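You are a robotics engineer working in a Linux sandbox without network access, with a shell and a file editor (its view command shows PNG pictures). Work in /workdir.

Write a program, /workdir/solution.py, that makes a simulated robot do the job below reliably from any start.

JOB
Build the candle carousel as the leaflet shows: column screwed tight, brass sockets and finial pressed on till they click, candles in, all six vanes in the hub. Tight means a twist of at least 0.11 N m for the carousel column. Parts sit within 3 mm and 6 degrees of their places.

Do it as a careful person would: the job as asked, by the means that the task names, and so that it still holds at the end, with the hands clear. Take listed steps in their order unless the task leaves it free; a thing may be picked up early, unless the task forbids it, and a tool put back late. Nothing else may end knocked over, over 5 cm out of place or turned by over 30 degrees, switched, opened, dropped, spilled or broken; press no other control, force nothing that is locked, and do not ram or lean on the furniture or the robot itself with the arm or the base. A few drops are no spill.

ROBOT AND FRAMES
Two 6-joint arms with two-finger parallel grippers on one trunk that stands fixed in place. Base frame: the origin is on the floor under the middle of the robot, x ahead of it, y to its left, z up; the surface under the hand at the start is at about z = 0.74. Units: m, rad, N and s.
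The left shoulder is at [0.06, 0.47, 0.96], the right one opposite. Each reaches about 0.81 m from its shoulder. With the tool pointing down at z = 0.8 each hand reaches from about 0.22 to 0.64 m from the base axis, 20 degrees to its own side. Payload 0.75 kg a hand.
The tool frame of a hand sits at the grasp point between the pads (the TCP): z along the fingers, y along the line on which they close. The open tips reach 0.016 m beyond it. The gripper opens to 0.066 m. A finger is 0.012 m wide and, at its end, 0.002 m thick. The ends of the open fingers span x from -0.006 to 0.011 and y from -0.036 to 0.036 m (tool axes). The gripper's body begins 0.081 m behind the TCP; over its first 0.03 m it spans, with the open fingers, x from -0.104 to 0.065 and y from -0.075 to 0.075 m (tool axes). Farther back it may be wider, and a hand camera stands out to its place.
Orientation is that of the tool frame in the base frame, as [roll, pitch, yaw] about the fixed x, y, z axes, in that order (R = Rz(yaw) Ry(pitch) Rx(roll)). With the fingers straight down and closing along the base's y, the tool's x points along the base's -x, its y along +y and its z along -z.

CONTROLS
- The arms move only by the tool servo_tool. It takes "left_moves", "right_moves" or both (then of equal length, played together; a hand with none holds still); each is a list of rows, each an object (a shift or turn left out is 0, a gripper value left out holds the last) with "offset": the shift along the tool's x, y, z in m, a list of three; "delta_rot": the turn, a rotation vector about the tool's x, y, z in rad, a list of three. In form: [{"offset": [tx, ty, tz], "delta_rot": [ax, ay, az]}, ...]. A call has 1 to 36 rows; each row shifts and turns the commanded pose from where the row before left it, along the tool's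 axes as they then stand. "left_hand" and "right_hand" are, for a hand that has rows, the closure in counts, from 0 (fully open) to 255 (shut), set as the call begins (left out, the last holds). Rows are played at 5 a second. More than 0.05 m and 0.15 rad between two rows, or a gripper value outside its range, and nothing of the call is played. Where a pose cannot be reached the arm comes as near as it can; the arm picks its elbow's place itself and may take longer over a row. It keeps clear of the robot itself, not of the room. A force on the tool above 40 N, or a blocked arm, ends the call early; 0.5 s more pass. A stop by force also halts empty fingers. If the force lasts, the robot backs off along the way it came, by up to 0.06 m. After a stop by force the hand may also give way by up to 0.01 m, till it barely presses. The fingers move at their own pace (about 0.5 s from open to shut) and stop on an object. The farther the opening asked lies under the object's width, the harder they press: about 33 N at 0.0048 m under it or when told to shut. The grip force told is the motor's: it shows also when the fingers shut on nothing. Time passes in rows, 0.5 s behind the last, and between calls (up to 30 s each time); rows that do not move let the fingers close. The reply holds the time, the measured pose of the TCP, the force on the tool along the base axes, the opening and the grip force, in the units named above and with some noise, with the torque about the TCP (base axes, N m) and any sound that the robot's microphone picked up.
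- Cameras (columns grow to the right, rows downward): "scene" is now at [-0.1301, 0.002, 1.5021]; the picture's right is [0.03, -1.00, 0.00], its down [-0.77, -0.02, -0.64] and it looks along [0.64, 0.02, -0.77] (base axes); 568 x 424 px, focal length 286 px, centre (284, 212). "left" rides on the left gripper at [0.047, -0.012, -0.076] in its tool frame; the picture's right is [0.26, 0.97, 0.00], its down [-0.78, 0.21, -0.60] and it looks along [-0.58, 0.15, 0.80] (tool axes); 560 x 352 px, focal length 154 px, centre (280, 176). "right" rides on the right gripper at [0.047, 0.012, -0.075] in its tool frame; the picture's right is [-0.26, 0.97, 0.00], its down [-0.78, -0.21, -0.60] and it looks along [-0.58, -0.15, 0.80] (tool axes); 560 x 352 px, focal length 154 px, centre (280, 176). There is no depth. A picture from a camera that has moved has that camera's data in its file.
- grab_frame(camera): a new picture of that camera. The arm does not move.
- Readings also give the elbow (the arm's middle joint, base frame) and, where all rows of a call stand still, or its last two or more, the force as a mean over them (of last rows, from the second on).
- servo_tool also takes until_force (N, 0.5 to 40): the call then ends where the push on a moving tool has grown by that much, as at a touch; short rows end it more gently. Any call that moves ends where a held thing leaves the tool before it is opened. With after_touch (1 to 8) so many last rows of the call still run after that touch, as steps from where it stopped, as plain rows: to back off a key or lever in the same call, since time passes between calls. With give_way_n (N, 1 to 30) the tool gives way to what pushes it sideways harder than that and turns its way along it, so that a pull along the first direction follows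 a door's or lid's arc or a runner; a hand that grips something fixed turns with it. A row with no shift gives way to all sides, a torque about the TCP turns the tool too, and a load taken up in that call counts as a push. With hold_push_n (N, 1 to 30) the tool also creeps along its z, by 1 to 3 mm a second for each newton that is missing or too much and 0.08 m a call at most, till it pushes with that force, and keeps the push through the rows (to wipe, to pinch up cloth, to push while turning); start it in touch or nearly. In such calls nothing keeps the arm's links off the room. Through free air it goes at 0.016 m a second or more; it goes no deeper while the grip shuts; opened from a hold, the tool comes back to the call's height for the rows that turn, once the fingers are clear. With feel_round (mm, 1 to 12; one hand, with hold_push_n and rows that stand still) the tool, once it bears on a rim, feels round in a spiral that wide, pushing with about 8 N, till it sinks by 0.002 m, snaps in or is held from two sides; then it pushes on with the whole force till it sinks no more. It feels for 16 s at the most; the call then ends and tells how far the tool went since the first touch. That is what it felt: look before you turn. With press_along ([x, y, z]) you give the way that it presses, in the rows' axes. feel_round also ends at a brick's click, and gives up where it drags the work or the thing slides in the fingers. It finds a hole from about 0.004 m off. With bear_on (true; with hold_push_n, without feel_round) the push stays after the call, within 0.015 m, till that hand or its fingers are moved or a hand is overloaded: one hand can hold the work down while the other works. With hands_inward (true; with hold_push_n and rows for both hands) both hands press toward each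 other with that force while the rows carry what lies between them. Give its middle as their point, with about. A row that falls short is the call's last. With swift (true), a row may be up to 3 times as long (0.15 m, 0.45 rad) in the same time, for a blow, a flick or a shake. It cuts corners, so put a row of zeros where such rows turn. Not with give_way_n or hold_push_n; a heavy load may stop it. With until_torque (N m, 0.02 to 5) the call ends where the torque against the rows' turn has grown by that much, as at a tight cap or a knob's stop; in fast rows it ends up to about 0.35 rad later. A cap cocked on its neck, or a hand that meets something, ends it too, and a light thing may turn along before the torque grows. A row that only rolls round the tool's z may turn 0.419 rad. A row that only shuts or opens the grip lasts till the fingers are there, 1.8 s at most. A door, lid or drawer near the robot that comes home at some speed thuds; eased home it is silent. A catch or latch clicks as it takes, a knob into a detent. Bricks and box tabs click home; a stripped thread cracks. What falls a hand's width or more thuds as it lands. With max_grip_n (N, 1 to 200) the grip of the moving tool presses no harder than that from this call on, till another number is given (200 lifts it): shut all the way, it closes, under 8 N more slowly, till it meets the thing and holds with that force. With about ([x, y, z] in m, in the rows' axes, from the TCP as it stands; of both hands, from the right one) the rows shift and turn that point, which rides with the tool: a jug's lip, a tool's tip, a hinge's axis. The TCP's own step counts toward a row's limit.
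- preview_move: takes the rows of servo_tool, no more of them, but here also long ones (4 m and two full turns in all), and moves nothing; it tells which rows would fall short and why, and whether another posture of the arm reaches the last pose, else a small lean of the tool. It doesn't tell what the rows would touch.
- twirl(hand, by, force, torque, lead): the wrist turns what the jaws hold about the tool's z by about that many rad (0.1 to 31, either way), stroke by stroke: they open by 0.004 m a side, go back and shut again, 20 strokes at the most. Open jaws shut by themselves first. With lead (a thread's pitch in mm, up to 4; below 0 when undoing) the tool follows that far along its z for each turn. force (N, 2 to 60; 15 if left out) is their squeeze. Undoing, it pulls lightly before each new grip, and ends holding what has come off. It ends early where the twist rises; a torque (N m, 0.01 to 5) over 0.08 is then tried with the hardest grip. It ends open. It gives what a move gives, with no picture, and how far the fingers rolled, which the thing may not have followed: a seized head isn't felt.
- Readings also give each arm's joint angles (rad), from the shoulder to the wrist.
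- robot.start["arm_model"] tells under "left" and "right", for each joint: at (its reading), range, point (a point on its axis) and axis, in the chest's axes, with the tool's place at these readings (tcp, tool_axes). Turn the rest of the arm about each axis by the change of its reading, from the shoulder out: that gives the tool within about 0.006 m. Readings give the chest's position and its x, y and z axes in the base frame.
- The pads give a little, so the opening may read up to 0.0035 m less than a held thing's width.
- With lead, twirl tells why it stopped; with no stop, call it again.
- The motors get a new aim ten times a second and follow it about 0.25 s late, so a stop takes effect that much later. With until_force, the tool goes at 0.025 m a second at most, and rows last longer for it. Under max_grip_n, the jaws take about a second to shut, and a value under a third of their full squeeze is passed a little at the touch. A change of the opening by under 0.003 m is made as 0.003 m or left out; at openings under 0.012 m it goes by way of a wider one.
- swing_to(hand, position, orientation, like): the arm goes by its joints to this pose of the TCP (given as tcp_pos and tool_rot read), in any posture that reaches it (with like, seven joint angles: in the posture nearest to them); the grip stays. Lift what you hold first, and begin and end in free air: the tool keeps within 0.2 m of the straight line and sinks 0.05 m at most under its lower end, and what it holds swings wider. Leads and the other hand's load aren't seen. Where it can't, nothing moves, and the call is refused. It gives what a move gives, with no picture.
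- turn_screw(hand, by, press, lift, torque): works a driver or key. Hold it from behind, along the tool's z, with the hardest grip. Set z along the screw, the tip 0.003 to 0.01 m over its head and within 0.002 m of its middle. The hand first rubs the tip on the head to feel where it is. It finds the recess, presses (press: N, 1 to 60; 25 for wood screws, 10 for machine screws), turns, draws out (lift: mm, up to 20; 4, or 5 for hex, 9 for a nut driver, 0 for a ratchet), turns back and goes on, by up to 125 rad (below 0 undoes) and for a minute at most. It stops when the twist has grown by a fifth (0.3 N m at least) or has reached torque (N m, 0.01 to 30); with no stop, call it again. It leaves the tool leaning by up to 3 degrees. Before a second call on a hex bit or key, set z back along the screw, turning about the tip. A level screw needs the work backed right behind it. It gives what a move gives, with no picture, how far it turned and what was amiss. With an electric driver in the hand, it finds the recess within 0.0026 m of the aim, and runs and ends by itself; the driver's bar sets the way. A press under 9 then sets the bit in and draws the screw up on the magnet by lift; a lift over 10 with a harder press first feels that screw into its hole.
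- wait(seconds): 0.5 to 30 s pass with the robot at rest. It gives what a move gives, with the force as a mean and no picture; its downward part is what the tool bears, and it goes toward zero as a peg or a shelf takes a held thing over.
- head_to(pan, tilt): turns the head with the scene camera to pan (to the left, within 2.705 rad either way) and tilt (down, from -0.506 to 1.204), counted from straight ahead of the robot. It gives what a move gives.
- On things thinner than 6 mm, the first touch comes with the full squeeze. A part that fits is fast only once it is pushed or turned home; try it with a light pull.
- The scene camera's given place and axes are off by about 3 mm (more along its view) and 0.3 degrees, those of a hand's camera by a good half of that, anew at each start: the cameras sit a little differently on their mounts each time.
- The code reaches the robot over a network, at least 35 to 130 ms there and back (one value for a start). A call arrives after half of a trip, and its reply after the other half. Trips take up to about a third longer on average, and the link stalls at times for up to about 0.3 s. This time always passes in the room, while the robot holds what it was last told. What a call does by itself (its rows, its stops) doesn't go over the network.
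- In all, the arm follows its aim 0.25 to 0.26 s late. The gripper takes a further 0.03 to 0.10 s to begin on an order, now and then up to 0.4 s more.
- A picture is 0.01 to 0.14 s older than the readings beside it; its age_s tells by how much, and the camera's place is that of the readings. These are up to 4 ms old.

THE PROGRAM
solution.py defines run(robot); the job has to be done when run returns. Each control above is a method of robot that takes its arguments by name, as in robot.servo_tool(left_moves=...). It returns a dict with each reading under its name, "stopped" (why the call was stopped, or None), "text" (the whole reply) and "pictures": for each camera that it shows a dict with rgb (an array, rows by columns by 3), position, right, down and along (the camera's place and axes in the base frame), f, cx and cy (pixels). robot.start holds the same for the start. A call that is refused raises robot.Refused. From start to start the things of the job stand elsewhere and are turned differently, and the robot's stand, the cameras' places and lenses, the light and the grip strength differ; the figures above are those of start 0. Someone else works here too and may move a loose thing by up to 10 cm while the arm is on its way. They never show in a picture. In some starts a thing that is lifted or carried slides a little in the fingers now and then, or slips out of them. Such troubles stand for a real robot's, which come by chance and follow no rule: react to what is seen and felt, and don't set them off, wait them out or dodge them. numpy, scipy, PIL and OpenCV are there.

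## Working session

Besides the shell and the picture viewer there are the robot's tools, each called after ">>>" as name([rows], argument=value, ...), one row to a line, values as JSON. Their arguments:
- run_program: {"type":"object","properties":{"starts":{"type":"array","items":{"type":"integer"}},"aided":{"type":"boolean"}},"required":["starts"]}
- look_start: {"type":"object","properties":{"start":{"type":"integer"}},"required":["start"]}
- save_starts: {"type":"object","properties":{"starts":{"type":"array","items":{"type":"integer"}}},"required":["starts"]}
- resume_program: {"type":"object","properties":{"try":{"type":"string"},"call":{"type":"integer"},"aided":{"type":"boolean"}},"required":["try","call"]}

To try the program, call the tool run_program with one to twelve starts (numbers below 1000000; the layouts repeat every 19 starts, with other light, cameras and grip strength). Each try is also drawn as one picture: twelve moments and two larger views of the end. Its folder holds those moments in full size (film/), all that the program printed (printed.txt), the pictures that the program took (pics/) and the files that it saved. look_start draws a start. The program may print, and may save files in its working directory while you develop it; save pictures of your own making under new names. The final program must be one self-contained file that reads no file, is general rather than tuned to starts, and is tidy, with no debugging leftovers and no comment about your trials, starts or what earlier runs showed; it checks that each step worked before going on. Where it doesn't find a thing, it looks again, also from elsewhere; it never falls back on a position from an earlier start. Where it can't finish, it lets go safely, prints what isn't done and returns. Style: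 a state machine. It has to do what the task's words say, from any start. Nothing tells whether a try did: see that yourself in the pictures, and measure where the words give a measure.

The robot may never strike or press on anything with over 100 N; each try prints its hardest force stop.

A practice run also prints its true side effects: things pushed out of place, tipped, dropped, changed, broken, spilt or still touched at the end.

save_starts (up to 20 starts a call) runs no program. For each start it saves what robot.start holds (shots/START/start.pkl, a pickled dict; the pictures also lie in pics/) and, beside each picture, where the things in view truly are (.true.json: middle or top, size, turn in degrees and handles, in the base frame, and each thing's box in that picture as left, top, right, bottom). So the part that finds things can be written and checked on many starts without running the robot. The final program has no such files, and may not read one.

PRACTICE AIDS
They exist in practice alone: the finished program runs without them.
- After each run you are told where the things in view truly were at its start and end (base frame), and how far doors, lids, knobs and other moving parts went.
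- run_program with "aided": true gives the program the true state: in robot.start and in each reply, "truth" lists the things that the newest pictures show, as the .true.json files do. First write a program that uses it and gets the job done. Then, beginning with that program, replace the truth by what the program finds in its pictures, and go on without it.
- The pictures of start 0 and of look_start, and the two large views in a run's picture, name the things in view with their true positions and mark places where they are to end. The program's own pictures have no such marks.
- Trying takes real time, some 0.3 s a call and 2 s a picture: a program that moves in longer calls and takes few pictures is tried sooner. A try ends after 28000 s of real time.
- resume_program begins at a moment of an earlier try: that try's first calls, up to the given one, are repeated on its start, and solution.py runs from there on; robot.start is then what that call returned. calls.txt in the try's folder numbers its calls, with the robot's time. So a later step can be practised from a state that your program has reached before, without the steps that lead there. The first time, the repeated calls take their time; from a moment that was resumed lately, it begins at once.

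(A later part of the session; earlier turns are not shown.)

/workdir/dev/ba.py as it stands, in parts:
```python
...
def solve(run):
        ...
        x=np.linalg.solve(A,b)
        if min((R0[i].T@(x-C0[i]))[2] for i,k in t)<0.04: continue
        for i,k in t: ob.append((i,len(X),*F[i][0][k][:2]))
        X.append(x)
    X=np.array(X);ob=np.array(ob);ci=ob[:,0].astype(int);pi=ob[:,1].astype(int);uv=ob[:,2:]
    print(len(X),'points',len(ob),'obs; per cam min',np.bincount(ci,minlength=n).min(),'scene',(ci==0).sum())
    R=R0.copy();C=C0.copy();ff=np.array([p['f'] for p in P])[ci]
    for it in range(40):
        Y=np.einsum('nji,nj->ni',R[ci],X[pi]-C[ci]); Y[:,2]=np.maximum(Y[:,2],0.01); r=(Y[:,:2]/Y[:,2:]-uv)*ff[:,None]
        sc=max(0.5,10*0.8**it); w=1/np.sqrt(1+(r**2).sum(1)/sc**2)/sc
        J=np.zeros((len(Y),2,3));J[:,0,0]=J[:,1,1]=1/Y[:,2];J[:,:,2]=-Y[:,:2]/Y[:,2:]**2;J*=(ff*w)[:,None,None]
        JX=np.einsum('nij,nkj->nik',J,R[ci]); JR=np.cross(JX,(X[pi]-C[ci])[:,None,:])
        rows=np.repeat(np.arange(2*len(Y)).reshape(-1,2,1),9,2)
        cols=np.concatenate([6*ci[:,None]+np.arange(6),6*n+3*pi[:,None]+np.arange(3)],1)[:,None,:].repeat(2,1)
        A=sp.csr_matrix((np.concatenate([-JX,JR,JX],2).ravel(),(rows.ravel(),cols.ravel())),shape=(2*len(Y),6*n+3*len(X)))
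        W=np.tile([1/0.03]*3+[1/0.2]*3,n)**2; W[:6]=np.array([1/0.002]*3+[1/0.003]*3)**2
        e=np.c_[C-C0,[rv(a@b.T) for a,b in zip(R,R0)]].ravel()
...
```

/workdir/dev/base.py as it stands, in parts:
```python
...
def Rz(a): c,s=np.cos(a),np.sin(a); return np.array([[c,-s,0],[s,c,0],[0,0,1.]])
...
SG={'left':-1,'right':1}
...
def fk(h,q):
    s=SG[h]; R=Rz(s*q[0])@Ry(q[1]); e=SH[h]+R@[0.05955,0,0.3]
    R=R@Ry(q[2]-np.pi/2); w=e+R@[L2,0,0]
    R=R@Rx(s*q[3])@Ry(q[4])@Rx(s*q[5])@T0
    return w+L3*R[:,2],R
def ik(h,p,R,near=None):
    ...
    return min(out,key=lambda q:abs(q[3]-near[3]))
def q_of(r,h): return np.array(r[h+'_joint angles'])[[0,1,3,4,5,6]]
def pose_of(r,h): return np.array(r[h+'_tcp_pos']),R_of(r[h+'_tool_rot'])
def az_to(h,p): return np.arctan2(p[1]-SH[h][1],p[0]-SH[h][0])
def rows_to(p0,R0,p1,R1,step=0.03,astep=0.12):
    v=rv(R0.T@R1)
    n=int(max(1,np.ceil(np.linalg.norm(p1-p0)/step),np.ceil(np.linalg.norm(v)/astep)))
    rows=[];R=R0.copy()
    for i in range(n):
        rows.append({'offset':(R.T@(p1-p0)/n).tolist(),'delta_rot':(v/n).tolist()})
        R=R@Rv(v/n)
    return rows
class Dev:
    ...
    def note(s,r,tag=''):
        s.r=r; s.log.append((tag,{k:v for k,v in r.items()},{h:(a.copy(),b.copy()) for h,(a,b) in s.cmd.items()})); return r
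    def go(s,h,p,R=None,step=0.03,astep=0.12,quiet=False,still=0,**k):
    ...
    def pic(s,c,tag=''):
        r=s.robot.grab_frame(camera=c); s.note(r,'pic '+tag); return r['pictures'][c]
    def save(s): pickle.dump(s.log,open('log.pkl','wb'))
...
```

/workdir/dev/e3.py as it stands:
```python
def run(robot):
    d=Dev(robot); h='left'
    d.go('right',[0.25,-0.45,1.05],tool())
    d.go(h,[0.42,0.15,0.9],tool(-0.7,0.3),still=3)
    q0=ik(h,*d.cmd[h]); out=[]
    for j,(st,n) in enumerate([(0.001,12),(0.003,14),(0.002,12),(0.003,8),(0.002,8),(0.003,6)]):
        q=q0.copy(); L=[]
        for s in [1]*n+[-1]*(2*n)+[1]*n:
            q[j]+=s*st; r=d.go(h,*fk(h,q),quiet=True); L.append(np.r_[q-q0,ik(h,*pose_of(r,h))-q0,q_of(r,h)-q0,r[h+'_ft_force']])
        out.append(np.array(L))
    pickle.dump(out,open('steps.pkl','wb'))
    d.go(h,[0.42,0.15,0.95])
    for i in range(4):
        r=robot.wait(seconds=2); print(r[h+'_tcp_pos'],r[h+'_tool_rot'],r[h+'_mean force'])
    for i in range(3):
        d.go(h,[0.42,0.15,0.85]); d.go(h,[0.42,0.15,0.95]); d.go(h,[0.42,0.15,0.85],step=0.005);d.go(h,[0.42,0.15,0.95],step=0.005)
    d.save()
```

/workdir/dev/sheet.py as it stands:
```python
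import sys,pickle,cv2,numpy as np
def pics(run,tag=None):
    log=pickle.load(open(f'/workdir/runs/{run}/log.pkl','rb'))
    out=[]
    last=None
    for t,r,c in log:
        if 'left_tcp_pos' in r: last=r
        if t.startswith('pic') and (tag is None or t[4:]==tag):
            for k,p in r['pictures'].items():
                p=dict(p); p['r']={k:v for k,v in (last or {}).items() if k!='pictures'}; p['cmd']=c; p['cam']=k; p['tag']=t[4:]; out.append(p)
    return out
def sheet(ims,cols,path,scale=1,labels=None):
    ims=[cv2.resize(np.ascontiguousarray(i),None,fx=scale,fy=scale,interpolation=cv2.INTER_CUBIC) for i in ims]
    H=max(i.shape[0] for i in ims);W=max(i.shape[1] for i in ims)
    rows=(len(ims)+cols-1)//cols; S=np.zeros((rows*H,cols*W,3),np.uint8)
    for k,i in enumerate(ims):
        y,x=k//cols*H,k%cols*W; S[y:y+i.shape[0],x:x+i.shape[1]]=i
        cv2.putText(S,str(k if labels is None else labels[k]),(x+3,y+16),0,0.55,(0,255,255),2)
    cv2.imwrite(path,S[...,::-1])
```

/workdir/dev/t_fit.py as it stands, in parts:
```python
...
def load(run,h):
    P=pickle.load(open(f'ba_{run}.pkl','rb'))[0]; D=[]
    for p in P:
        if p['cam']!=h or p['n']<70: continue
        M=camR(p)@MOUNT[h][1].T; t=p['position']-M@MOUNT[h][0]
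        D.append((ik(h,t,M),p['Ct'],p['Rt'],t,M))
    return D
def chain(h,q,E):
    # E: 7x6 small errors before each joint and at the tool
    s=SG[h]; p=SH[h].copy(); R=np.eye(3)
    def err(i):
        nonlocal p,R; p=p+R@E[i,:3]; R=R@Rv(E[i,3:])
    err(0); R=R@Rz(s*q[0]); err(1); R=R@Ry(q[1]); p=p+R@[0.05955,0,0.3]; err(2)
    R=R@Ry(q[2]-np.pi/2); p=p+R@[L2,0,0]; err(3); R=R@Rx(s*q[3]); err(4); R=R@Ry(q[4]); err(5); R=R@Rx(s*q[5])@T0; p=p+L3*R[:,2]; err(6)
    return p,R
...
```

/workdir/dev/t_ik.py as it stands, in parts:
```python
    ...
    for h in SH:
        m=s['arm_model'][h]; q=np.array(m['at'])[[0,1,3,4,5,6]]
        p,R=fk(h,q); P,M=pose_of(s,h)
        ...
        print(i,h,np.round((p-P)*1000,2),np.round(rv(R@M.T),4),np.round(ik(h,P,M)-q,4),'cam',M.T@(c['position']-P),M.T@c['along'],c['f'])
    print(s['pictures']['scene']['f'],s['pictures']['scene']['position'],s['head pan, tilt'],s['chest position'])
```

View /workdir/v/a.png

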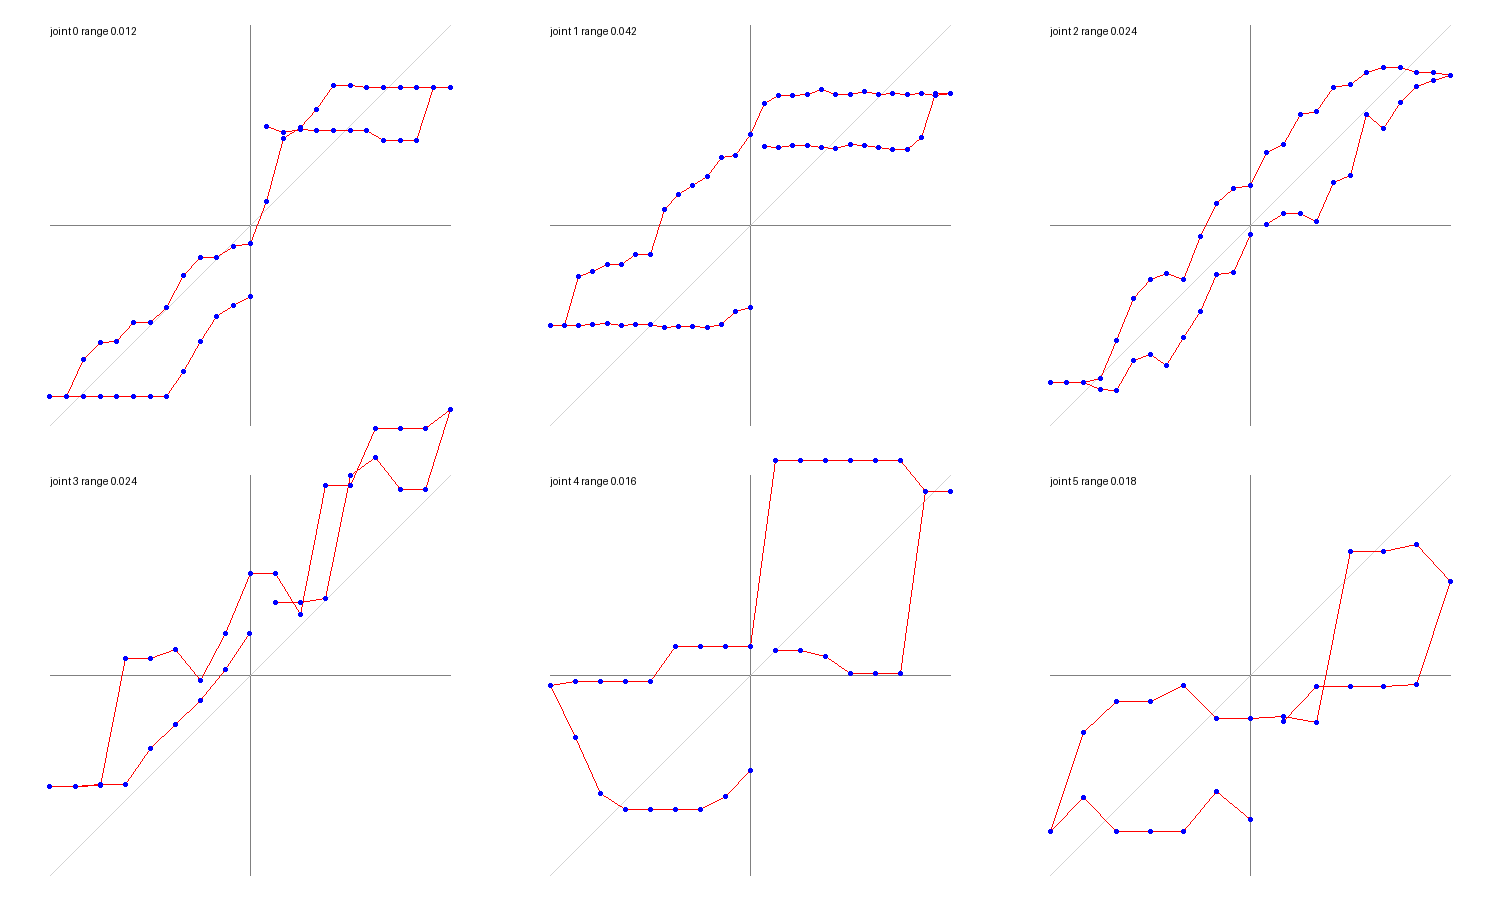

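```bash
cd /workdir/dev && python3 - <<'E'
from base import *
out=pickle.load(open('../runs/006_start1/steps.pkl','rb'))
for j in (0,1):
    print('joint',j)
    for l in out[j][:40]: print('%5.1f'%(l[j]*1000),(l[6:12]*1000).round(1),l[18:])
E
```

```text
joint 0
  1.0 [ 5.9 18.5 -5.  -0.7  3.5  9.5] [ 3.8 -3.8 -0.5]
  2.0 [ 5.6 19.4 -6.4  7.4  5.8 -2.1] [ 3.3 -4.5 -1.3]
  3.0 [ 5.7 19.2 -6.   7.3  5.7 -1.9] [ 3.2 -2.8 -0.8]
  4.0 [ 5.7 18.9 -5.2  7.3  5.1 -1.9] [ 4.6 -4.7 -0.9]
  5.0 [ 5.7 18.9 -5.2  7.3  5.1 -1.9] [ 3.7 -3.9 -0.8]
  6.0 [ 5.7 18.9 -5.2  7.3  5.1 -1.9] [ 4.5 -3.9 -0.7]
  7.0 [ 5.7 18.9 -5.2  7.3  5.1 -1.9] [ 3.1 -3.7 -0.5]
  8.0 [ 5.1 18.9 -5.2  9.3  5.1 -4.8] [ 2.6 -1.4 -0.9]
  9.0 [ 5.1 18.9 -5.2  9.3  5.1 -4.8] [ 3.8 -2.9 -1. ]
 10.0 [ 5.1 18.9 -5.2  9.3  5.1 -4.8] [ 4.1 -4.2 -1.9]
 11.0 [ 8.2 18.3 -4.7  8.1  5.1 -1. ] [ 4.1 -2.7 -0.5]
 12.0 [ 8.2 18.3 -4.7  8.1  5.1 -1. ] [ 4.  -3.6 -1.5]
 11.0 [ 8.2 18.3 -4.7  8.1  5.1 -1. ] [ 4.3 -2.9 -1.2]
 10.0 [ 8.2 18.3 -4.7  8.1  5.1 -1. ] [ 4.2 -3.4 -0.8]
  9.0 [ 8.2 18.3 -4.7  8.1  5.1 -1. ] [ 3.9 -4.2 -1.3]
  8.0 [ 8.2 18.3 -4.7  8.1  5.1 -1. ] [ 3.6 -3.9 -0.2]
  7.0 [ 8.2 18.1 -3.9  8.1  4.6 -1. ] [ 4.4 -5.1 -0.3]
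  6.0 [ 8.4 17.9 -3.6  8.   4.5 -0.8] [ 3.5 -3.8 -1.2]
  5.0 [ 8.4 17.7 -3.7  8.   4.8 -0.8] [ 4.2 -3.3 -1.1]
  4.0 [ 6.9 18.4 -4.8  8.6  5.2 -2.6] [ 1.9 -2.4 -1.5]
  3.0 [ 5.9 18.7 -4.9  6.3  5.1 -2. ] [ 2.5 -2.5 -1.3]
  2.0 [ 5.2 18.9 -4.9  6.5  4.8 -2.8] [ 3.2 -3.7 -1.5]
  1.0 [  1.4  18.3  -3.6  12.1   4.  -10.2] [ 4.1 -5.1 -0.7]
  0.0 [ -1.1  17.9  -2.9  13.    3.7 -13.3] [ 2.3 -2.1 -1.3]
 -1.0 [ -1.3  17.7  -2.5  13.1   3.6 -13.5] [ 3.2 -2.  -1.2]
 -2.0 [ -1.9  17.7  -2.6  13.3   3.6 -14.3] [ 3.5 -4.2 -1.4]
 -3.0 [-1.9 16.8 -1.5  5.9  3.6 -4.4] [ 3.5 -3.9 -1.7]
 -4.0 [-3.  16.7 -1.4 10.5  3.4 -8.6] [ 3.2 -3.7 -1.3]
 -5.0 [ -5.   17.5  -3.1  11.2   4.3 -11. ] [ 5.2 -4.3 -0.9]
 -6.0 [ -5.8  17.   -2.2  11.6   4.  -12. ] [ 3.  -3.4 -0.3]
 -7.0 [ -5.8  17.   -2.2  11.6   4.  -12. ] [ 3.9 -4.2 -0.9]
 -8.0 [ -7.   16.9  -0.9  12.    2.8 -13.5] [ 3.4 -4.2 -1.8]
 -9.0 [-7.  16.6 -1.6  2.9  3.9 -1.5] [ 3.8 -4.2 -0.3]
-10.0 [-8.1 16.6 -1.6  9.7  3.7 -6.3] [ 3.9 -4.  -0.6]
-11.0 [-10.3  16.6  -1.5  10.6   3.7  -8.9] [ 2.3 -2.2 -1.6]
-12.0 [-10.3  16.6  -1.5  10.6   3.7  -8.9] [ 1.6 -2.5 -1.4]
-11.0 [-10.3  16.6  -1.5  10.6   3.7  -8.9] [ 1.8 -2.7 -1.7]
-10.0 [-10.3  16.6  -1.5  10.6   3.7  -8.9] [ 2.5 -2.8 -0.8]
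 -9.0 [-10.3  16.6  -1.5  10.6   3.7  -8.9] [ 1.9 -2.9 -1.4]
 -8.0 [-10.3  16.6  -1.5  10.6   3.7  -8.9] [ 3.7 -3.5 -1.2]
joint 1
  3.0 [-4.8 16.5 -0.3 11.   2.5 -6.9] [ 1.  -0.4 -2. ]
  6.0 [-4.5 16.4 -0.4 10.9  2.8 -6.5] [ 1.1 -1.2 -0.4]
  9.0 [-2.  16.7 -0.6  9.2  0.6 -4.9] [ 3.4 -3.1 -0.1]
 12.0 [-1.2 16.8 -2.   9.7  1.  -6.3] [ 2.9 -2.6 -0.5]
 15.0 [-0.8 16.4 -1.2  8.8  1.6 -3.5] [ 1.8 -0.9  0.2]
 18.0 [-0.9 16.   0.6  8.8  0.2 -3.5] [ 2.8 -2.6  1. ]
 21.0 [-1.  17.   2.3  8.8 -3.4 -3.6] [ 2.5 -2.2  2.1]
 24.0 [-1.1 16.7  1.4  9.1  3.7 -3.9] [-1.   0.3 -0.6]
 27.0 [-1.2 16.2  1.7  8.9 -1.2 -3.9] [ 2.1 -1.3  0.3]
 30.0 [-1.3 16.   2.5  8.9 -1.7 -3.9] [-2.2  1.7 -0.3]
 33.0 [-1.3 15.8  2.4  8.9 -1.4 -3.9] [-1.9  1.   0.5]
 36.0 [-1.2 18.3  2.5  8.9 -4.1 -3.9] [-0.7  0.2  1.6]
 39.0 [-1.1 27.5  0.3  8.1  3.  -3.1] [-3.6  2.6 -1.2]
 42.0 [-1.1 27.7  0.4  8.1  2.7 -3.1] [-2.1  2.3  0.9]
 39.0 [-1.  27.2  1.6  8.1  2.  -3. ] [-3.7  3.3 -0.4]
 36.0 [-1.  27.6  0.9  8.1  2.3 -3. ] [ 0.  -0.1  1.1]
 33.0 [-1.4 27.4  1.1  9.6  1.3 -4.4] [-0.1  1.   0.2]
 30.0 [-1.  27.6  0.9  8.1  2.3 -3. ] [-2.3  2.4 -1.3]
 27.0 [-1.  27.5  1.1  8.2  4.2 -3.1] [-2.3  1.7 -1.8]
 24.0 [-0.8 28.1 -0.2  7.2  7.  -3.1] [ 0.1  0.7 -0.5]
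 21.0 [-1.2 27.3  1.   8.6  4.5 -4.5] [ 0.4 -0.5 -1.1]
 18.0 [-1.2 27.5  1.1  8.6  4.2 -4.5] [ 0.5 -0.1 -1.9]
 15.0 [-1.  28.4 -0.8  2.8  7.3  0.6] [ 0.5 -1.3 -1.1]
 12.0 [-1.3 27.4  0.7  9.   5.7 -2. ] [ 3.4 -1.1 -1.1]
  9.0 [-1.9 27.1  1.3 10.5  4.3 -3.6] [ 2.4 -1.5 -1.7]
  6.0 [-1.9 27.1  1.3 10.5  4.3 -3.6] [ 1.6 -0.5 -2.7]
  3.0 [-1.3 25.5  0.1 10.3  7.1 -2.8] [ 0.  -0.1 -3.1]
  0.0 [-0.1 19.   0.7 -0.7  6.4  3.8] [ 1.9 -2.2 -1.5]
 -3.0 [-0.6 14.5  1.4  6.7  2.9  0.2] [ 2.6 -2.2 -1.3]
 -6.0 [-0.5 14.3  0.7  5.9  3.9  2.7] [ 2.5 -2.4 -2.5]
 -9.0 [ 0.1 10.2  1.4  5.4  2.2  3.6] [ 2.  -0.2 -3.2]
-12.0 [0.5 8.3 1.9 3.7 1.7 5.1] [ 2.5 -1.5 -2.5]
-15.0 [0.3 6.3 0.4 5.3 7.1 3.8] [-0.4  0.2 -3.5]
-18.0 [ 0.   3.2  0.1  5.4 10.5  3.5] [-0.5  0.8 -3.8]
-21.0 [ 0.8 -6.3  1.4  2.9  2.8  5.8] [ 2.6 -3.1 -1.3]
-24.0 [ 0.8 -6.3  1.4  2.9  2.8  5.8] [ 2.7 -2.4 -0.8]
-27.0 [-0.3 -8.4  1.9  5.9  0.3  2.6] [ 1.6 -1.7 -2.5]
-30.0 [-0.2 -8.2  1.6  5.8  0.4  2.8] [ 2.2 -1.5 -2.5]
-33.0 [ 0.5 -9.7  1.6  5.5  1.   3.7] [-0.1 -0.9 -2.8]
-36.0 [ -0.  -10.9   0.    5.9   5.7   2.9] [-0.6  0.2 -3.9]
```

```bash
cd /workdir/dev
cat > m1_kin.py <<'E'
"""Builds the candle carousel: column, sockets, candles, hub, vanes, finial."""
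import itertools

import cv2
import numpy as np
from scipy import ndimage
from scipy.spatial import ConvexHull
from scipy.spatial.transform import Rotation

# ---------------------------------------------------------------- geometry

EX, EY, EZ = np.eye(3)
HANDS = ('left', 'right')


def unit(v):
    v = np.asarray(v, float)
    return v / np.maximum(np.linalg.norm(v, axis=-1, keepdims=True), 1e-12)


def norm(v):
    return np.linalg.norm(v, axis=-1)


def wrap(angle, period=2 * np.pi):
    return (angle + period / 2) % period - period / 2


def turn(axis, angle):
    """Homogeneous turn about coordinate axis 0, 1 or 2; the angle may be an array."""
    angle = np.asarray(angle, float)
    T = np.zeros(angle.shape + (4, 4))
    i, j = (axis + 1) % 3, (axis + 2) % 3
    T[..., axis, axis] = T[..., 3, 3] = 1
    T[..., i, i] = T[..., j, j] = np.cos(angle)
    T[..., j, i] = np.sin(angle)
    T[..., i, j] = -np.sin(angle)
    return T


def shift(x, y=None, z=None):
    p = np.asarray(x, float) if y is None else np.stack(np.broadcast_arrays(x, y, z), -1)
    T = np.zeros(p.shape[:-1] + (4, 4)) + np.eye(4)
    T[..., :3, 3] = p
    return T


def pose(position, rotvec=(0, 0, 0)):
    T = shift(position)
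    T[..., :3, :3] = Rotation.from_rotvec(rotvec).as_matrix()
    return T


def rotvec(T):
    return Rotation.from_matrix(T[..., :3, :3]).as_rotvec()


def inv(T):
    out = np.zeros_like(T)
    out[..., :3, :3] = np.swapaxes(T[..., :3, :3], -1, -2)
    out[..., :3, 3] = -np.einsum('...ij,...j->...i', out[..., :3, :3], T[..., :3, 3])
    out[..., 3, 3] = 1
    return out


def apply(T, points):
    """Points (n, 3) or one point under one pose or a stack of poses."""
    points = np.asarray(points, float)
    if points.ndim == 1:
        return T[..., :3, :3] @ points + T[..., :3, 3]
    return points @ np.swapaxes(T[..., :3, :3], -1, -2) + T[..., None, :3, 3]


def turned(T, vector, centre=None):
    """T turned by a base-frame rotation vector about a point (its own origin by default)."""
    centre = T[:3, 3] if centre is None else np.asarray(centre)
    return pose(centre, vector) @ shift(-centre) @ T


def arc(a, b):
    """The least rotation vector that takes direction a to direction b."""
    axis = np.cross(a, b)
    if norm(axis) < 1e-9 and np.dot(a, b) < 0:
        axis = np.cross(a, EX if abs(a[0]) < 0.9 else EY) * 1e-9
    return unit(axis) * np.arctan2(norm(axis), np.dot(a, b))


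def angle_between(a, b):
    return np.arccos(np.clip(np.sum(unit(a) * unit(b), -1), -1, 1))


def blend(A, B, s):
    return pose(A[:3, 3] + s * (B[:3, 3] - A[:3, 3]), s * rotvec(B @ inv(A))) @ shift(-A[:3, 3]) @ A


def hand_pose(position, azimuth=0.0, lean=0.0, roll=0.0):
    """Fingers down, leaning to point toward the azimuth, the camera trailing when roll is 0."""
    return shift(position) @ turn(2, azimuth) @ turn(1, np.pi - np.asarray(lean)) @ turn(2, roll)


# -------------------------------------------------------------- kinematics

class Chain:
    """One arm's links, with the errors of its readings (joint zeros, sag, camera seat)."""

    UPPER = np.array([0.05955, 0.0, 0.3])
    FORE, HAND = 0.3, 0.2
    LOW = np.array([-3.0, -1.75, 0.30, -2.98, -1.78, -2.98])
    HIGH = np.array([3.0, 1.20, 2.95, 2.98, 2.14, 2.98])
    SPREAD = np.array([.03, .03, .03, .08, .05, .05] + [.002] * 3 + [.004] * 3 + [.008] * 3)

    def __init__(self, hand, start):
        self.side = 1 if hand == 'right' else -1
        self.shoulder = np.array(start['chest position']) + start['arm_model'][hand]['point'][1]
        self.seat = inv(read_pose(start, hand)) @ camera_pose(start['pictures'][hand])
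        self.error = np.zeros(len(self.SPREAD))

    def frames(self, q):
        """Elbow, wrist and tool frames for joint angles (..., 6)."""
        q = np.moveaxis(np.asarray(q, float), -1, 0)
        s = self.side
        elbow = shift(self.shoulder) @ turn(2, s * q[0]) @ turn(1, q[1]) @ shift(self.UPPER)
        wrist = elbow @ turn(1, q[2] - np.pi / 2) @ shift(self.FORE, 0, 0) @ turn(0, s * q[3])
        tool = wrist @ turn(1, q[4]) @ turn(0, s * q[5]) @ turn(1, np.pi / 2) @ shift(0, 0, self.HAND)
        return elbow, wrist, tool

    def forward(self, q):
        return self.frames(q)[2]

    def inverse(self, T, flip=1):
        """Joint angles with the wrist bent the way that flip says; NaN out of reach."""
        d = T[..., :3, 3] - self.HAND * T[..., :3, 2] - self.shoulder
        azimuth, upper = np.arctan2(d[..., 1], d[..., 0]), norm(self.UPPER)
        crank = np.arctan2(self.UPPER[0], self.UPPER[2])
        c = (norm(d) ** 2 - upper ** 2 - self.FORE ** 2) / (2 * upper * self.FORE)
        bend = np.arccos(np.where(abs(c) <= 1, c, np.nan))
        lift = np.arctan2(norm(d[..., :2]), d[..., 2]) \
            - np.arctan2(self.FORE * np.sin(bend), upper + self.FORE * np.cos(bend))
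        M = inv(turn(2, azimuth) @ turn(1, lift + bend - np.pi / 2)) @ T @ turn(1, -np.pi / 2)
        pitch = flip * np.arccos(np.clip(M[..., 0, 0], -1, 1))
        twist = np.arctan2(flip * M[..., 1, 0], -flip * M[..., 2, 0])
        N = inv(turn(0, twist) @ turn(1, pitch)) @ M
        roll = np.arctan2(N[..., 2, 1], N[..., 1, 1])
        s = self.side
        return np.stack([s * azimuth, lift - crank, bend + crank, s * twist, pitch, s * roll], -1)

    def inverse_near(self, T, q):
        options = np.stack([self.inverse(T, 1), self.inverse(T, -1)])
        options[..., [3, 5]] = q[[3, 5]] + wrap(options[..., [3, 5]] - q[[3, 5]])
        return options[int(abs(options[1, 3] - q[3]) < abs(options[0, 3] - q[3]))]

    def offsets(self, q, error=None):
        """True joint angles less their readings."""
        e = self.error if error is None else error
        q = np.asarray(q, float)
        fore = np.sin(q[..., 1] + q[..., 2])
        hand = np.sin(q[..., 1] + q[..., 2]) * np.cos(q[..., 4]) \
            + np.cos(q[..., 1] + q[..., 2]) * np.sin(q[..., 4]) * np.cos(q[..., 3])
        out = np.zeros(q.shape) + e[:6]
        out[..., 1] += e[12] * (np.sin(q[..., 1] + 0.2) + fore - 1.5)
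        out[..., 2] += e[13] * (fore + 0.4 * hand - 1.1)
        out[..., 4] += e[14] * hand
        return out

    def correction(self, q, error=None):
        """Takes a pose as it is read at joint readings q to the true one."""
        return self.forward(q + self.offsets(q, error)) @ inv(self.forward(q))

    def true_camera(self, T, q, error=None):
        e = self.error if error is None else error
        return self.correction(q, e) @ T @ pose(e[6:9], e[9:12])

    def allowed(self, q_true, margin=0.0):
        q = q_true - self.offsets(np.nan_to_num(q_true))
        return np.all((q >= self.LOW + margin) & (q <= self.HIGH - margin), -1)


def read_pose(reply, hand):
    return pose(reply[hand + '_tcp_pos'], Rotation.from_euler('xyz', reply[hand + '_tool_rot']).as_rotvec())


def read_joints(reply, hand):
    return np.array(reply[hand + '_joint angles'])[[0, 1, 3, 4, 5, 6]]


def camera_pose(picture):
    axes = np.array([picture['right'], picture['down'], picture['along']]).T
    return pose(picture['position'], Rotation.from_matrix(axes).as_rotvec())

E
cat > m2_cal.py <<'E'

# ------------------------------------------------------------------- views

class View:
    """A picture with its camera's read pose, and the true pose once that is known."""

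    def __init__(self, camera, picture, joints=None, opening=0.0):
        self.camera, self.joints, self.opening = camera, joints, opening
        self.rgb = np.ascontiguousarray(picture['rgb'])
        self.f, self.centre = picture['f'], np.array([picture['cx'], picture['cy']]) - 0.5
        self.read = camera_pose(picture)
        self.T = self.read
        self.usable = np.ones(self.rgb.shape[:2], bool)
        self.cache = {}

    @property
    def eye(self):
        return self.T[:3, 3]

    def project(self, points):
        """Pixels and depths of base-frame points (..., 3)."""
        p = (np.asarray(points) - self.eye) @ self.T[:3, :3]
        return p[..., :2] / np.maximum(p[..., 2:], 1e-3) * self.f + self.centre, p[..., 2]

    def rays(self, pixels):
        p = (np.asarray(pixels, float) - self.centre) / self.f
        return np.concatenate([p, np.ones(p.shape[:-1] + (1,))], -1) @ self.T[:3, :3].T

    def on_level(self, pixels, z):
        d = self.rays(pixels)
        return self.eye + d * ((z - self.eye[2]) / np.minimum(d[..., 2], -1e-6))[..., None]

    def sees(self, pixels, depth):
        h, w = self.usable.shape
        u, v = np.rint(np.moveaxis(np.clip(pixels, -9, 9999), -1, 0)).astype(int)
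        inside = (depth > 0.015) & (u >= 2) & (u < w - 2) & (v >= 2) & (v < h - 2)
        return inside & self.usable[np.clip(v, 0, h - 1), np.clip(u, 0, w - 1)]


def sample(image, pixels):
    """Bilinear values of a float32 image at pixels (..., 2)."""
    flat = np.clip(pixels, -9, 9999).reshape(-1, 2).astype(np.float32)
    count = len(flat)
    if not count:
        return np.zeros(pixels.shape[:-1] + image.shape[2:], np.float32)
    grid = np.pad(flat, ((0, -count % 256), (0, 0))).reshape(-1, 256, 2)
    out = cv2.remap(image, grid, None, cv2.INTER_LINEAR, borderMode=cv2.BORDER_REPLICATE)
    return out.reshape((-1,) + image.shape[2:])[:count].reshape(pixels.shape[:-1] + image.shape[2:])


# ------------------------------------------------------------- calibration

def features(view):
    grey = cv2.cvtColor(view.rgb, cv2.COLOR_RGB2GRAY)
    grey = cv2.resize(grey, None, fx=1.5, fy=1.5, interpolation=cv2.INTER_CUBIC)
    mask = cv2.erode(view.usable.astype(np.uint8), np.ones((7, 7), np.uint8))
    mask = cv2.resize(mask, grey.shape[::-1], interpolation=cv2.INTER_NEAREST)
    keys, marks = cv2.SIFT_create(1200, contrastThreshold=0.012).detectAndCompute(grey, mask)
    if marks is None:
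        return np.zeros((0, 2)), np.zeros((0, 128), np.float32)
    pixels = (np.array([k.pt for k in keys]) + 0.25) / 1.5 - 0.5
    return pixels, np.sqrt(marks / marks.sum(1, keepdims=True))


def feature_tracks(views):
    """Spots seen in several views, as rows of (view, track, u, v)."""
    found = [features(v) for v in views]
    first = np.cumsum([0] + [len(f[0]) for f in found])
    root = np.arange(first[-1])

    def find(k):
        while root[k] != k:
            root[k] = k = root[root[k]]
        return k

    for i, j in itertools.combinations(range(len(views)), 2):
        (pi, mi), (pj, mj) = found[i], found[j]
        if min(len(pi), len(pj)) < 20 or views[i].T[:3, 2] @ views[j].T[:3, 2] < 0.5:
            continue
        score = mi @ mj.T
        best, two = score.argmax(1), np.partition(score, -2, axis=1)[:, -2:]
        a = np.flatnonzero((1 - two[:, 1] < 0.6 * (1 - two[:, 0])) & (score.argmax(0)[best] == np.arange(len(best))))
        b = best[a]
        if len(a) < 12:
            continue
        xi, xj = (pi[a] - views[i].centre) / views[i].f, (pj[b] - views[j].centre) / views[j].f
        _, good = cv2.findEssentialMat(xi, xj, np.eye(3), cv2.RANSAC, 0.999, 0.006)
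        if good is not None and good.sum() >= 10:
            for k in np.flatnonzero(good):
                root[find(first[i] + a[k])] = find(first[j] + b[k])
    groups = {}
    for i, (pixels, _) in enumerate(found):
        for k, pixel in enumerate(pixels):
            groups.setdefault(find(first[i] + k), []).append((i, *pixel))
    tracks = [g for g in groups.values() if len({row[0] for row in g}) >= max(3, 0.9 * len(g))]
    return np.array([(i, n, u, v) for n, g in enumerate(tracks) for i, u, v in g]).reshape(-1, 4)


class Rig:
    """Both arms and the head camera, calibrated against each other on what they see."""

    HEAD_SPREAD = np.array([.003, .003, .005, .005, .005, .005])

    def __init__(self, start):
        self.chain = {hand: Chain(hand, start) for hand in HANDS}
        self.head_error = np.zeros(6)

    def true_camera(self, view, errors=None):
        errors = self.errors() if errors is None else errors
        n = len(Chain.SPREAD)
        if view.camera == 'scene':
            return view.read @ pose(errors[-6:-3], errors[-3:])
        k = HANDS.index(view.camera)
        return self.chain[view.camera].true_camera(view.read, view.joints, errors[k * n:k * n + n])

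    def errors(self):
        return np.concatenate([self.chain[hand].error for hand in HANDS] + [self.head_error])

    def calibrate(self, views):
        """Bundle adjustment of the reading errors. Returns the spots and how many fit per camera."""
        rows = feature_tracks(views)
        cam, spot, pixel = rows[:, 0].astype(int), rows[:, 1].astype(int), rows[:, 2:]
        f = np.array([v.f for v in views])[cam, None]
        slope = (pixel - np.array([v.centre for v in views])[cam]) / f
        spread = np.concatenate([Chain.SPREAD, Chain.SPREAD, self.HEAD_SPREAD])
        errors, count = self.errors(), spot.max() + 1
        weight = np.ones(len(cam))

        def per_spot(values):
            out = np.zeros((count,) + values.shape[1:])
            np.add.at(out, spot, values)
            return out

        for step in range(24):
            T = np.array([self.true_camera(v, errors) for v in views])
            if step % 4 == 0:
                moved = np.array([[self.true_camera(v, errors + 1e-5 * e) for e in np.eye(len(errors))] for v in views])
                d_eye = (moved[..., :3, 3] - T[:, None, :3, 3]) / 1e-5
                d_turn = rotvec((moved @ inv(T)[:, None]).reshape(-1, 4, 4)).reshape(d_eye.shape) / 1e-5
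            R, eye = T[cam, :3, :3], T[cam, :3, 3]
            if step < 12:
                ray = unit(np.einsum('nij,nj->ni', R, np.c_[slope, np.ones(len(cam))]))
                across = (np.eye(3) - ray[:, :, None] * ray[:, None, :]) * weight[:, None, None]
                normal = per_spot(across) + 1e-9 * np.eye(3)
                X = np.linalg.solve(normal, per_spot(across @ eye[..., None]))[..., 0]
                wide = np.linalg.eigvalsh(normal)[:, 0] > 0.004 * per_spot(weight)
            arm = X[spot] - eye
            local = np.einsum('nji,nj->ni', R, arm)
            depth = np.maximum(local[:, 2:], 0.02)
            miss = (local[:, :2] / depth - slope) * f
            scale = max(0.45, 12 * 0.75 ** step)
            weight = (wide[spot] & (local[:, 2] > 0.05)) / (1 + (norm(miss) / scale) ** 2) ** (1 if step < 14 else 1.5) + 1e-9
            J = np.concatenate([np.eye(2) + np.zeros((len(cam), 1, 1)), -(local[:, :2] / depth)[..., None]], 2)
            JX = (J * (f / depth)[..., None]) @ np.swapaxes(R, 1, 2)
            JE = np.cross(JX, arm[:, None]) @ np.swapaxes(d_turn[cam], 1, 2) - JX @ np.swapaxes(d_eye[cam], 1, 2)
            w = (weight / (2 * scale) ** 2)[:, None, None]
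            XT = np.swapaxes(JX, 1, 2) * w
            V = np.linalg.inv(per_spot(XT @ JX) + 10 * np.eye(3))
            W, g = per_spot(XT @ JE), per_spot(XT @ miss[..., None])
            flat, flat_w = JE.reshape(-1, len(errors)), (JE * w).reshape(-1, len(errors))
            H = flat_w.T @ flat - W.reshape(-1, len(errors)).T @ (V @ W).reshape(-1, len(errors)) + np.diag(spread ** -2)
            b = flat_w.T @ miss.ravel() - W.reshape(-1, len(errors)).T @ (V @ g).ravel() + errors / spread ** 2
            change = -np.linalg.solve(H, b)
            errors = errors + change
            X = X - (V @ (g + W @ change[:, None]))[..., 0]
        n = len(Chain.SPREAD)
        self.chain['left'].error, self.chain['right'].error, self.head_error = errors[:n], errors[n:2 * n], errors[2 * n:]
        for view in views:
            view.T = self.true_camera(view)
        fits = (norm(miss) < 0.8) & (weight > 1e-6)
        names = np.array([v.camera for v in views])[cam]
        self.residual = np.median(norm(miss)[weight > 1e-6])
        return X[per_spot(fits * 1.0) >= 3], {c: int(fits[names == c].sum()) for c in HANDS + ('scene',)}

E
cat > old.py <<'E'
import sys,pickle,time
exec(open('/workdir/dev/m1_kin.py').read()); exec(open('/workdir/dev/m2_cal.py').read())
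from sheet import pics, sheet
np.set_printoptions(suppress=True, precision=4, linewidth=170)
def oldviews(run):
    start=pickle.load(open(f"/workdir/shots/{int(run.split('start')[1])%19}/start.pkl",'rb'))
    V=[]
    for p in pics(run):
        v=View(p['cam'],p,None if p['cam']=='scene' else read_joints(p['r'],p['cam'])); v.tag=p['tag']; V.append(v)
    for c in HANDS:
        L=[v for v in V if v.camera==c]
        if not L: continue
        med=np.percentile([v.rgb.max(2) for v in L],40,axis=0)
        m=cv2.morphologyEx((med>75).astype(np.uint8),cv2.MORPH_OPEN,np.ones((21,21)))>0
        for v in L: v.usable=m
    for v in V:
        if v.camera=='scene': v.usable=v.rgb.max(2)>60
    return start,V
E
cat > t_cal.py <<'E'
from old import *
for run in ('005_start1','005_start14'):
    start,V=oldviews(run); ref=None
    for sub in (V,V[:1]+V[1::3],V[:1]+V[2::3],V[:1]+V[3::3],V[:1]+V[3::5]):
        for v in V: v.T=v.read
        rig=Rig(start); t=time.time(); X,n=rig.calibrate(sub); print(run,len(sub),'views',round(time.time()-t,1),'s',len(X),n,'res',rig.residual.round(3))
        T=np.array([rig.true_camera(v) for v in V])
        if ref is None:
            ref=T; print(rig.chain['left'].error,'\n',rig.chain['right'].error,'\n',rig.head_error)
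            z=X[(abs(X[:,2]-0.76)<0.04),2]; print(np.histogram(z,np.arange(0.735,0.775,0.002))[0])
        else:
            for c in HANDS+('scene',):
                k=[i for i,v in enumerate(V) if v.camera==c]; d=(T[k,:3,3]-ref[k,:3,3])*1000
                print('   ',c,'mean',d.mean(0).round(2),'std',d.std(0).round(2),'deg',np.degrees(norm(rotvec(T[k]@inv(ref[k])))).mean().round(3))
E
python3 t_cal.py
```

```text
005_start1 91 views 77.3 s 1378 {'left': 5223, 'right': 4543, 'scene': 80} res 0.318
[-0.0044  0.0016 -0.005   0.0501 -0.0233 -0.0138  0.0019 -0.0021 -0.0019  0.0011 -0.0014 -0.0013  0.0008 -0.0012  0.0001] 
 [ 0.0146  0.0018  0.0054 -0.0828  0.01   -0.0395 -0.0007 -0.0011 -0.0025  0.0029 -0.0004 -0.0007 -0.0007 -0.0004  0.0024] 
 [ 0.0015  0.0007 -0.008  -0.0006  0.0043  0.0074]
[ 5  8  8  8 12 25 17 34 22 41 38 46 59 49 83 65 66 74 46 23]
005_start1 31 views 9.2 s 709 {'left': 1947, 'right': 1924, 'scene': 79} res 0.214
    left mean [ 0.28  0.3  -0.21] std [0.2  0.15 0.11] deg 0.067
    right mean [-0.05  0.29  0.31] std [0.16 0.06 0.07] deg 0.058
    scene mean [ 1.12  0.13 -1.26] std [0. 0. 0.] deg 0.053
005_start1 31 views 10.0 s 740 {'left': 2409, 'right': 1773, 'scene': 103} res 0.209
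    left mean [ 0.41 -0.28 -1.26] std [0.16 0.12 0.1 ] deg 0.068
    right mean [ 0.3   0.14 -1.54] std [0.14 0.13 0.12] deg 0.037
    scene mean [ 0.69 -0.18 -1.11] std [0. 0. 0.] deg 0.03
005_start1 31 views 10.6 s 716 {'left': 2172, 'right': 1924, 'scene': 94} res 0.211
    left mean [ 0.34 -0.56  0.31] std [0.15 0.12 0.06] deg 0.034
    right mean [-0.03  0.01  0.25] std [0.04 0.06 0.06] deg 0.117
    scene mean [ 1.26 -0.04 -1.07] std [0. 0. 0.] deg 0.06
005_start1 19 views 4.4 s 372 {'left': 965, 'right': 790, 'scene': 82} res 0.178
    left mean [-0.04  0.21 -0.71] std [0.15 0.09 0.09] deg 0.046
    right mean [-0.5   0.54 -0.86] std [0.16 0.17 0.09] deg 0.076
    scene mean [ 1.25 -0.1  -1.54] std [0. 0. 0.] deg 0.038
005_start14 91 views 95.9 s 1501 {'left': 5116, 'right': 5357, 'scene': 35} res 0.277
[-0.0077  0.003   0.0021  0.0414 -0.017  -0.0108  0.0009  0.     -0.0024 -0.0003  0.0015  0.001  -0.0005 -0.0011 -0.0016] 
 [ 0.0091  0.0055 -0.0007 -0.049   0.0097  0.0697 -0.0014  0.0018 -0.0002  0.0011  0.0002  0.0008 -0.0005 -0.0021  0.002 ] 
 [ 0.0017  0.0003  0.0017 -0.0015  0.0057  0.0023]
[ 11  10  14  14   9  14  21  23  33  30  50  57  48  65 109  91  64  66  43  44]
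005_start14 31 views 12.8 s 707 {'left': 2223, 'right': 1871, 'scene': 45} res 0.188
    left mean [-0.27  0.38 -0.55] std [0.19 0.25 0.17] deg 0.092
    right mean [-0.36  0.3  -0.16] std [0.13 0.13 0.12] deg 0.064
    scene mean [-0.01  0.07  0.05] std [0. 0. 0.] deg 0.036
005_start14 31 views 13.3 s 770 {'left': 2250, 'right': 2106, 'scene': 46} res 0.211
    left mean [ 0.47 -0.41  0.03] std [0.1  0.1  0.09] deg 0.085
    right mean [ 0.1  -0.48  0.18] std [0.22 0.1  0.15] deg 0.112
    scene mean [ 0.6  -0.19 -0.27] std [0. 0. 0.] deg 0.086
005_start14 31 views 13.7 s 760 {'left': 2140, 'right': 2048, 'scene': 47} res 0.191
    left mean [ 0.26 -0.29 -0.4 ] std [0.09 0.09 0.07] deg 0.072
    right mean [-0.03 -0.16 -0.41] std [0.25 0.16 0.1 ] deg 0.078
    scene mean [ 0.63  0.1  -0.65] std [0. 0. 0.] deg 0.042
005_start14 19 views 5.0 s 490 {'left': 1327, 'right': 1124, 'scene': 40} res 0.17
    left mean [-0.58  0.26 -0.67] std [0.25 0.22 0.13] deg 0.163
    right mean [-0.46  0.05  0.18] std [0.04 0.12 0.13] deg 0.107
    scene mean [-0.12 -0.17  0.18] std [0. 0. 0.] deg 0.065
```

```bash
cd /workdir/dev && cat > t_cal2.py <<'E'
from old import *
import old
for run in ('005_start1','005_start14'):
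    start,V=oldviews(run); sub=V[:1]+V[1::3]
    rows=feature_tracks(sub)
    cam=rows[:,0].astype(int); hand=cam>0
    for fs,k1 in ((1,0),(0.99,0),(0.995,0),(1.005,0),(1.01,0),(1,0.002),(1,-0.002)):
        r=rows.copy(); x=(r[hand,2:]-[279.5,175.5])/153.8; x=x/fs*(1+k1*(x**2).sum(1,keepdims=True)); r[hand,2:]=x*153.8+[279.5,175.5]
        old.feature_tracks=lambda v:r
        for v in V: v.T=v.read
        rig=Rig(start); X,n=rig.calibrate(sub); print(run,fs,k1,n,rig.residual.round(4),rig.chain['left'].error[6:9],rig.chain['right'].error[6:9])
E
python3 t_cal2.py
```

```text
005_start1 1 0 {'left': 1947, 'right': 1924, 'scene': 79} 0.2139 [ 0.0023 -0.0019 -0.0019] [-0.0003 -0.0009 -0.0024]
005_start1 0.99 0 {'left': 1926, 'right': 1919, 'scene': 79} 0.2301 [ 0.0022 -0.0013  0.0007] [-0.0002 -0.0005  0.0004]
005_start1 0.995 0 {'left': 1953, 'right': 1941, 'scene': 79} 0.2191 [ 0.0023 -0.0016 -0.0006] [-0.0003 -0.0006 -0.0012]
005_start1 1.005 0 {'left': 1927, 'right': 1926, 'scene': 79} 0.2188 [ 0.0023 -0.0022 -0.0032] [-0.0003 -0.0013 -0.0036]
005_start1 1.01 0 {'left': 1904, 'right': 1902, 'scene': 77} 0.2314 [ 0.0022 -0.0025 -0.0045] [-0.0003 -0.002  -0.0044]
005_start1 1 0.002 {'left': 1945, 'right': 1916, 'scene': 79} 0.2168 [ 0.0022 -0.0018 -0.0016] [-0.0002 -0.0009 -0.0021]
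005_start1 1 -0.002 {'left': 1951, 'right': 1927, 'scene': 81} 0.2167 [ 0.0024 -0.0021 -0.0022] [-0.0003 -0.0012 -0.0025]
005_start14 1 0 {'left': 2223, 'right': 1871, 'scene': 45} 0.1885 [ 0.001  -0.0005 -0.0014] [-0.0013  0.0014 -0.    ]
005_start14 0.99 0 {'left': 2189, 'right': 1853, 'scene': 46} 0.2011 [0.0009 0.0002 0.0015] [-0.0013  0.0022  0.0025]
005_start14 0.995 0 {'left': 2210, 'right': 1869, 'scene': 46} 0.1924 [ 0.001  -0.0002  0.0001] [-0.0013  0.0018  0.0012]
005_start14 1.005 0 {'left': 2220, 'right': 1867, 'scene': 44} 0.1932 [ 0.0009 -0.0008 -0.003 ] [-0.0013  0.0009 -0.0011]
005_start14 1.01 0 {'left': 2207, 'right': 1861, 'scene': 44} 0.2021 [ 0.0009 -0.0011 -0.0044] [-0.0013  0.0003 -0.0022]
005_start14 1 0.002 {'left': 2216, 'right': 1865, 'scene': 45} 0.1983 [ 0.001  -0.0004 -0.0011] [-0.0012  0.0017 -0.0001]
005_start14 1 -0.002 {'left': 2221, 'right': 1868, 'scene': 45} 0.1923 [ 0.0009 -0.0005 -0.0019] [-0.0013  0.0011  0.    ]
```

```bash
cd /workdir/dev && cat > e4.py <<'E'
def run(robot):
    d=Dev(robot); rng=np.random.default_rng(1)
    T=robot.start['truth']
    foot=np.array([t['centre'] for t in T if t['name']=='carousel foot'][0])
    def jgo(h,p,R,**k):
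        q0=ik(h,*d.cmd[h]); q1=ik(h,np.array(p),R)
        if q1 is None or q1[2]<0.33 or q1[4]<0.12 or abs(q1[5])>2.9 or abs(q1[3])>2.5: return False
        n=int(np.ceil(max(abs(q1-q0).max()/0.1,np.linalg.norm(np.array(p)-d.cmd[h][0])/0.025,1))); rows=[]; a=d.cmd[h]
        for i in range(1,n+1):
            qi=q0+(q1-q0)*i/n; b=(d.cmd[h][0]+(np.array(p)-d.cmd[h][0])*i/n,fk(h,qi)[1]); rows+=rows_to(*a,*b,0.045,0.14); a=b
        rows+=[{'offset':[0,0,0]}]*2
        while rows: r=robot.servo_tool(**{h+'_moves':rows[:36]},**k); rows=rows[36:]
        d.cmd[h]=(np.array(p,float),R); d.note(r,'go')
        e=np.linalg.norm(pose_of(r,h)[0]-p)
        if e>0.03 or r['stopped']: print('short',h,p,e,r['stopped']); d.cmd[h]=pose_of(r,h)
        return True
    jgo('right',[0.25,-0.45,1.05],tool()); jgo('left',[0.25,0.45,1.05],tool()); d.pic('scene')
    for h in ('left','right'):
        n=0; last=None
        while n<14:
            p=np.array([rng.uniform(0.28,foot[0]+0.05),foot[1]+rng.uniform(-0.25,0.3) if h=='left' else foot[1]+rng.uniform(-0.35,0.2),rng.uniform(0.89,1.0)])
            if last is not None and np.linalg.norm(p-last)>0.15: continue
            a0=az_to(h,p); R=tool(a0+rng.uniform(-0.6,0.6),rng.uniform(-0.1,0.7),0)@Rz(rng.uniform(-0.9,0.9))
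            q=ik(h,p,R)
            if q is None or q[2]<0.4 or q[4]<0.35 or abs(q[5])>2.4: continue
            look=R@np.array([-0.58,0,0.8]); to=foot+[0.08,0,0.03]-p; to/=np.linalg.norm(to)
            if look@to<0.75: continue
            jgo(h,p,R); d.pic(h,'cal'); n+=1; last=p
        jgo(h,[0.25,-0.45*SG[h],1.05],tool())
    def around(h,c,name,dz=0.04,azs=(-2.4,-1.6,-0.8,0,0.8,1.6,2.4),tilts=(0,0.6)):
        a0=az_to(h,c); c=np.array(c)
        for lean in (0,0.3,0.6):
            if jgo(h,c+[0,0,0.13],tool(a0,lean)): break
        for t in tilts:
            for a in azs:
                p=c+[0,0,dz]+Rz(a0+a)@[0.015,0,0]
                if jgo(h,p,tool(a0+a,t)): d.pic(h,name)
            azs=azs[::-1]
        for lean in (0,0.3,0.6):
            if jgo(h,c+[0,0,0.13],tool(a0,lean)): break
    around('left',[0.32,0.337,0.76],'vaneA')
    around('left',[0.323,0.194,0.765],'vaneB')
    around('left',[0.55,0.275,0.78],'rack',azs=(-0.8,0,0.8))
    jgo('left',[0.25,0.45,1.05],tool())
    around('right',[0.308,-0.178,0.765],'sock')
    around('right',[0.385,-0.15,0.77],'fin',azs=(-1.6,-0.8,0,0.8,1.6))
    # the grippers seen by each other
    jgo('right',[0.36,-0.22,1.06],tool(0.9,0.3))
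    jgo('right',[0.36,-0.17,1.08],tool(1.4,0.9))
    for i,roll in enumerate(np.radians([-150,-120,-90,-60,-30,0,30,60,90,120,150])):
        jgo('left',[0.38,0.03,1.05],tool(-0.95,0)@Rz(roll)); d.pic('right','grip'); d.pic('scene','grip')
    jgo('left',[0.38,0.03,1.05],tool(-0.95,0))
    for c in (60,120,180,220,255):
        r=d.go('left',[0.38,0.03,1.05],left_hand=c,still=4); d.pic('right','gripc'); d.pic('left','self')
    d.save()
E
cat base.py e4.py > ../solution.py
```

```text
(no output)
```

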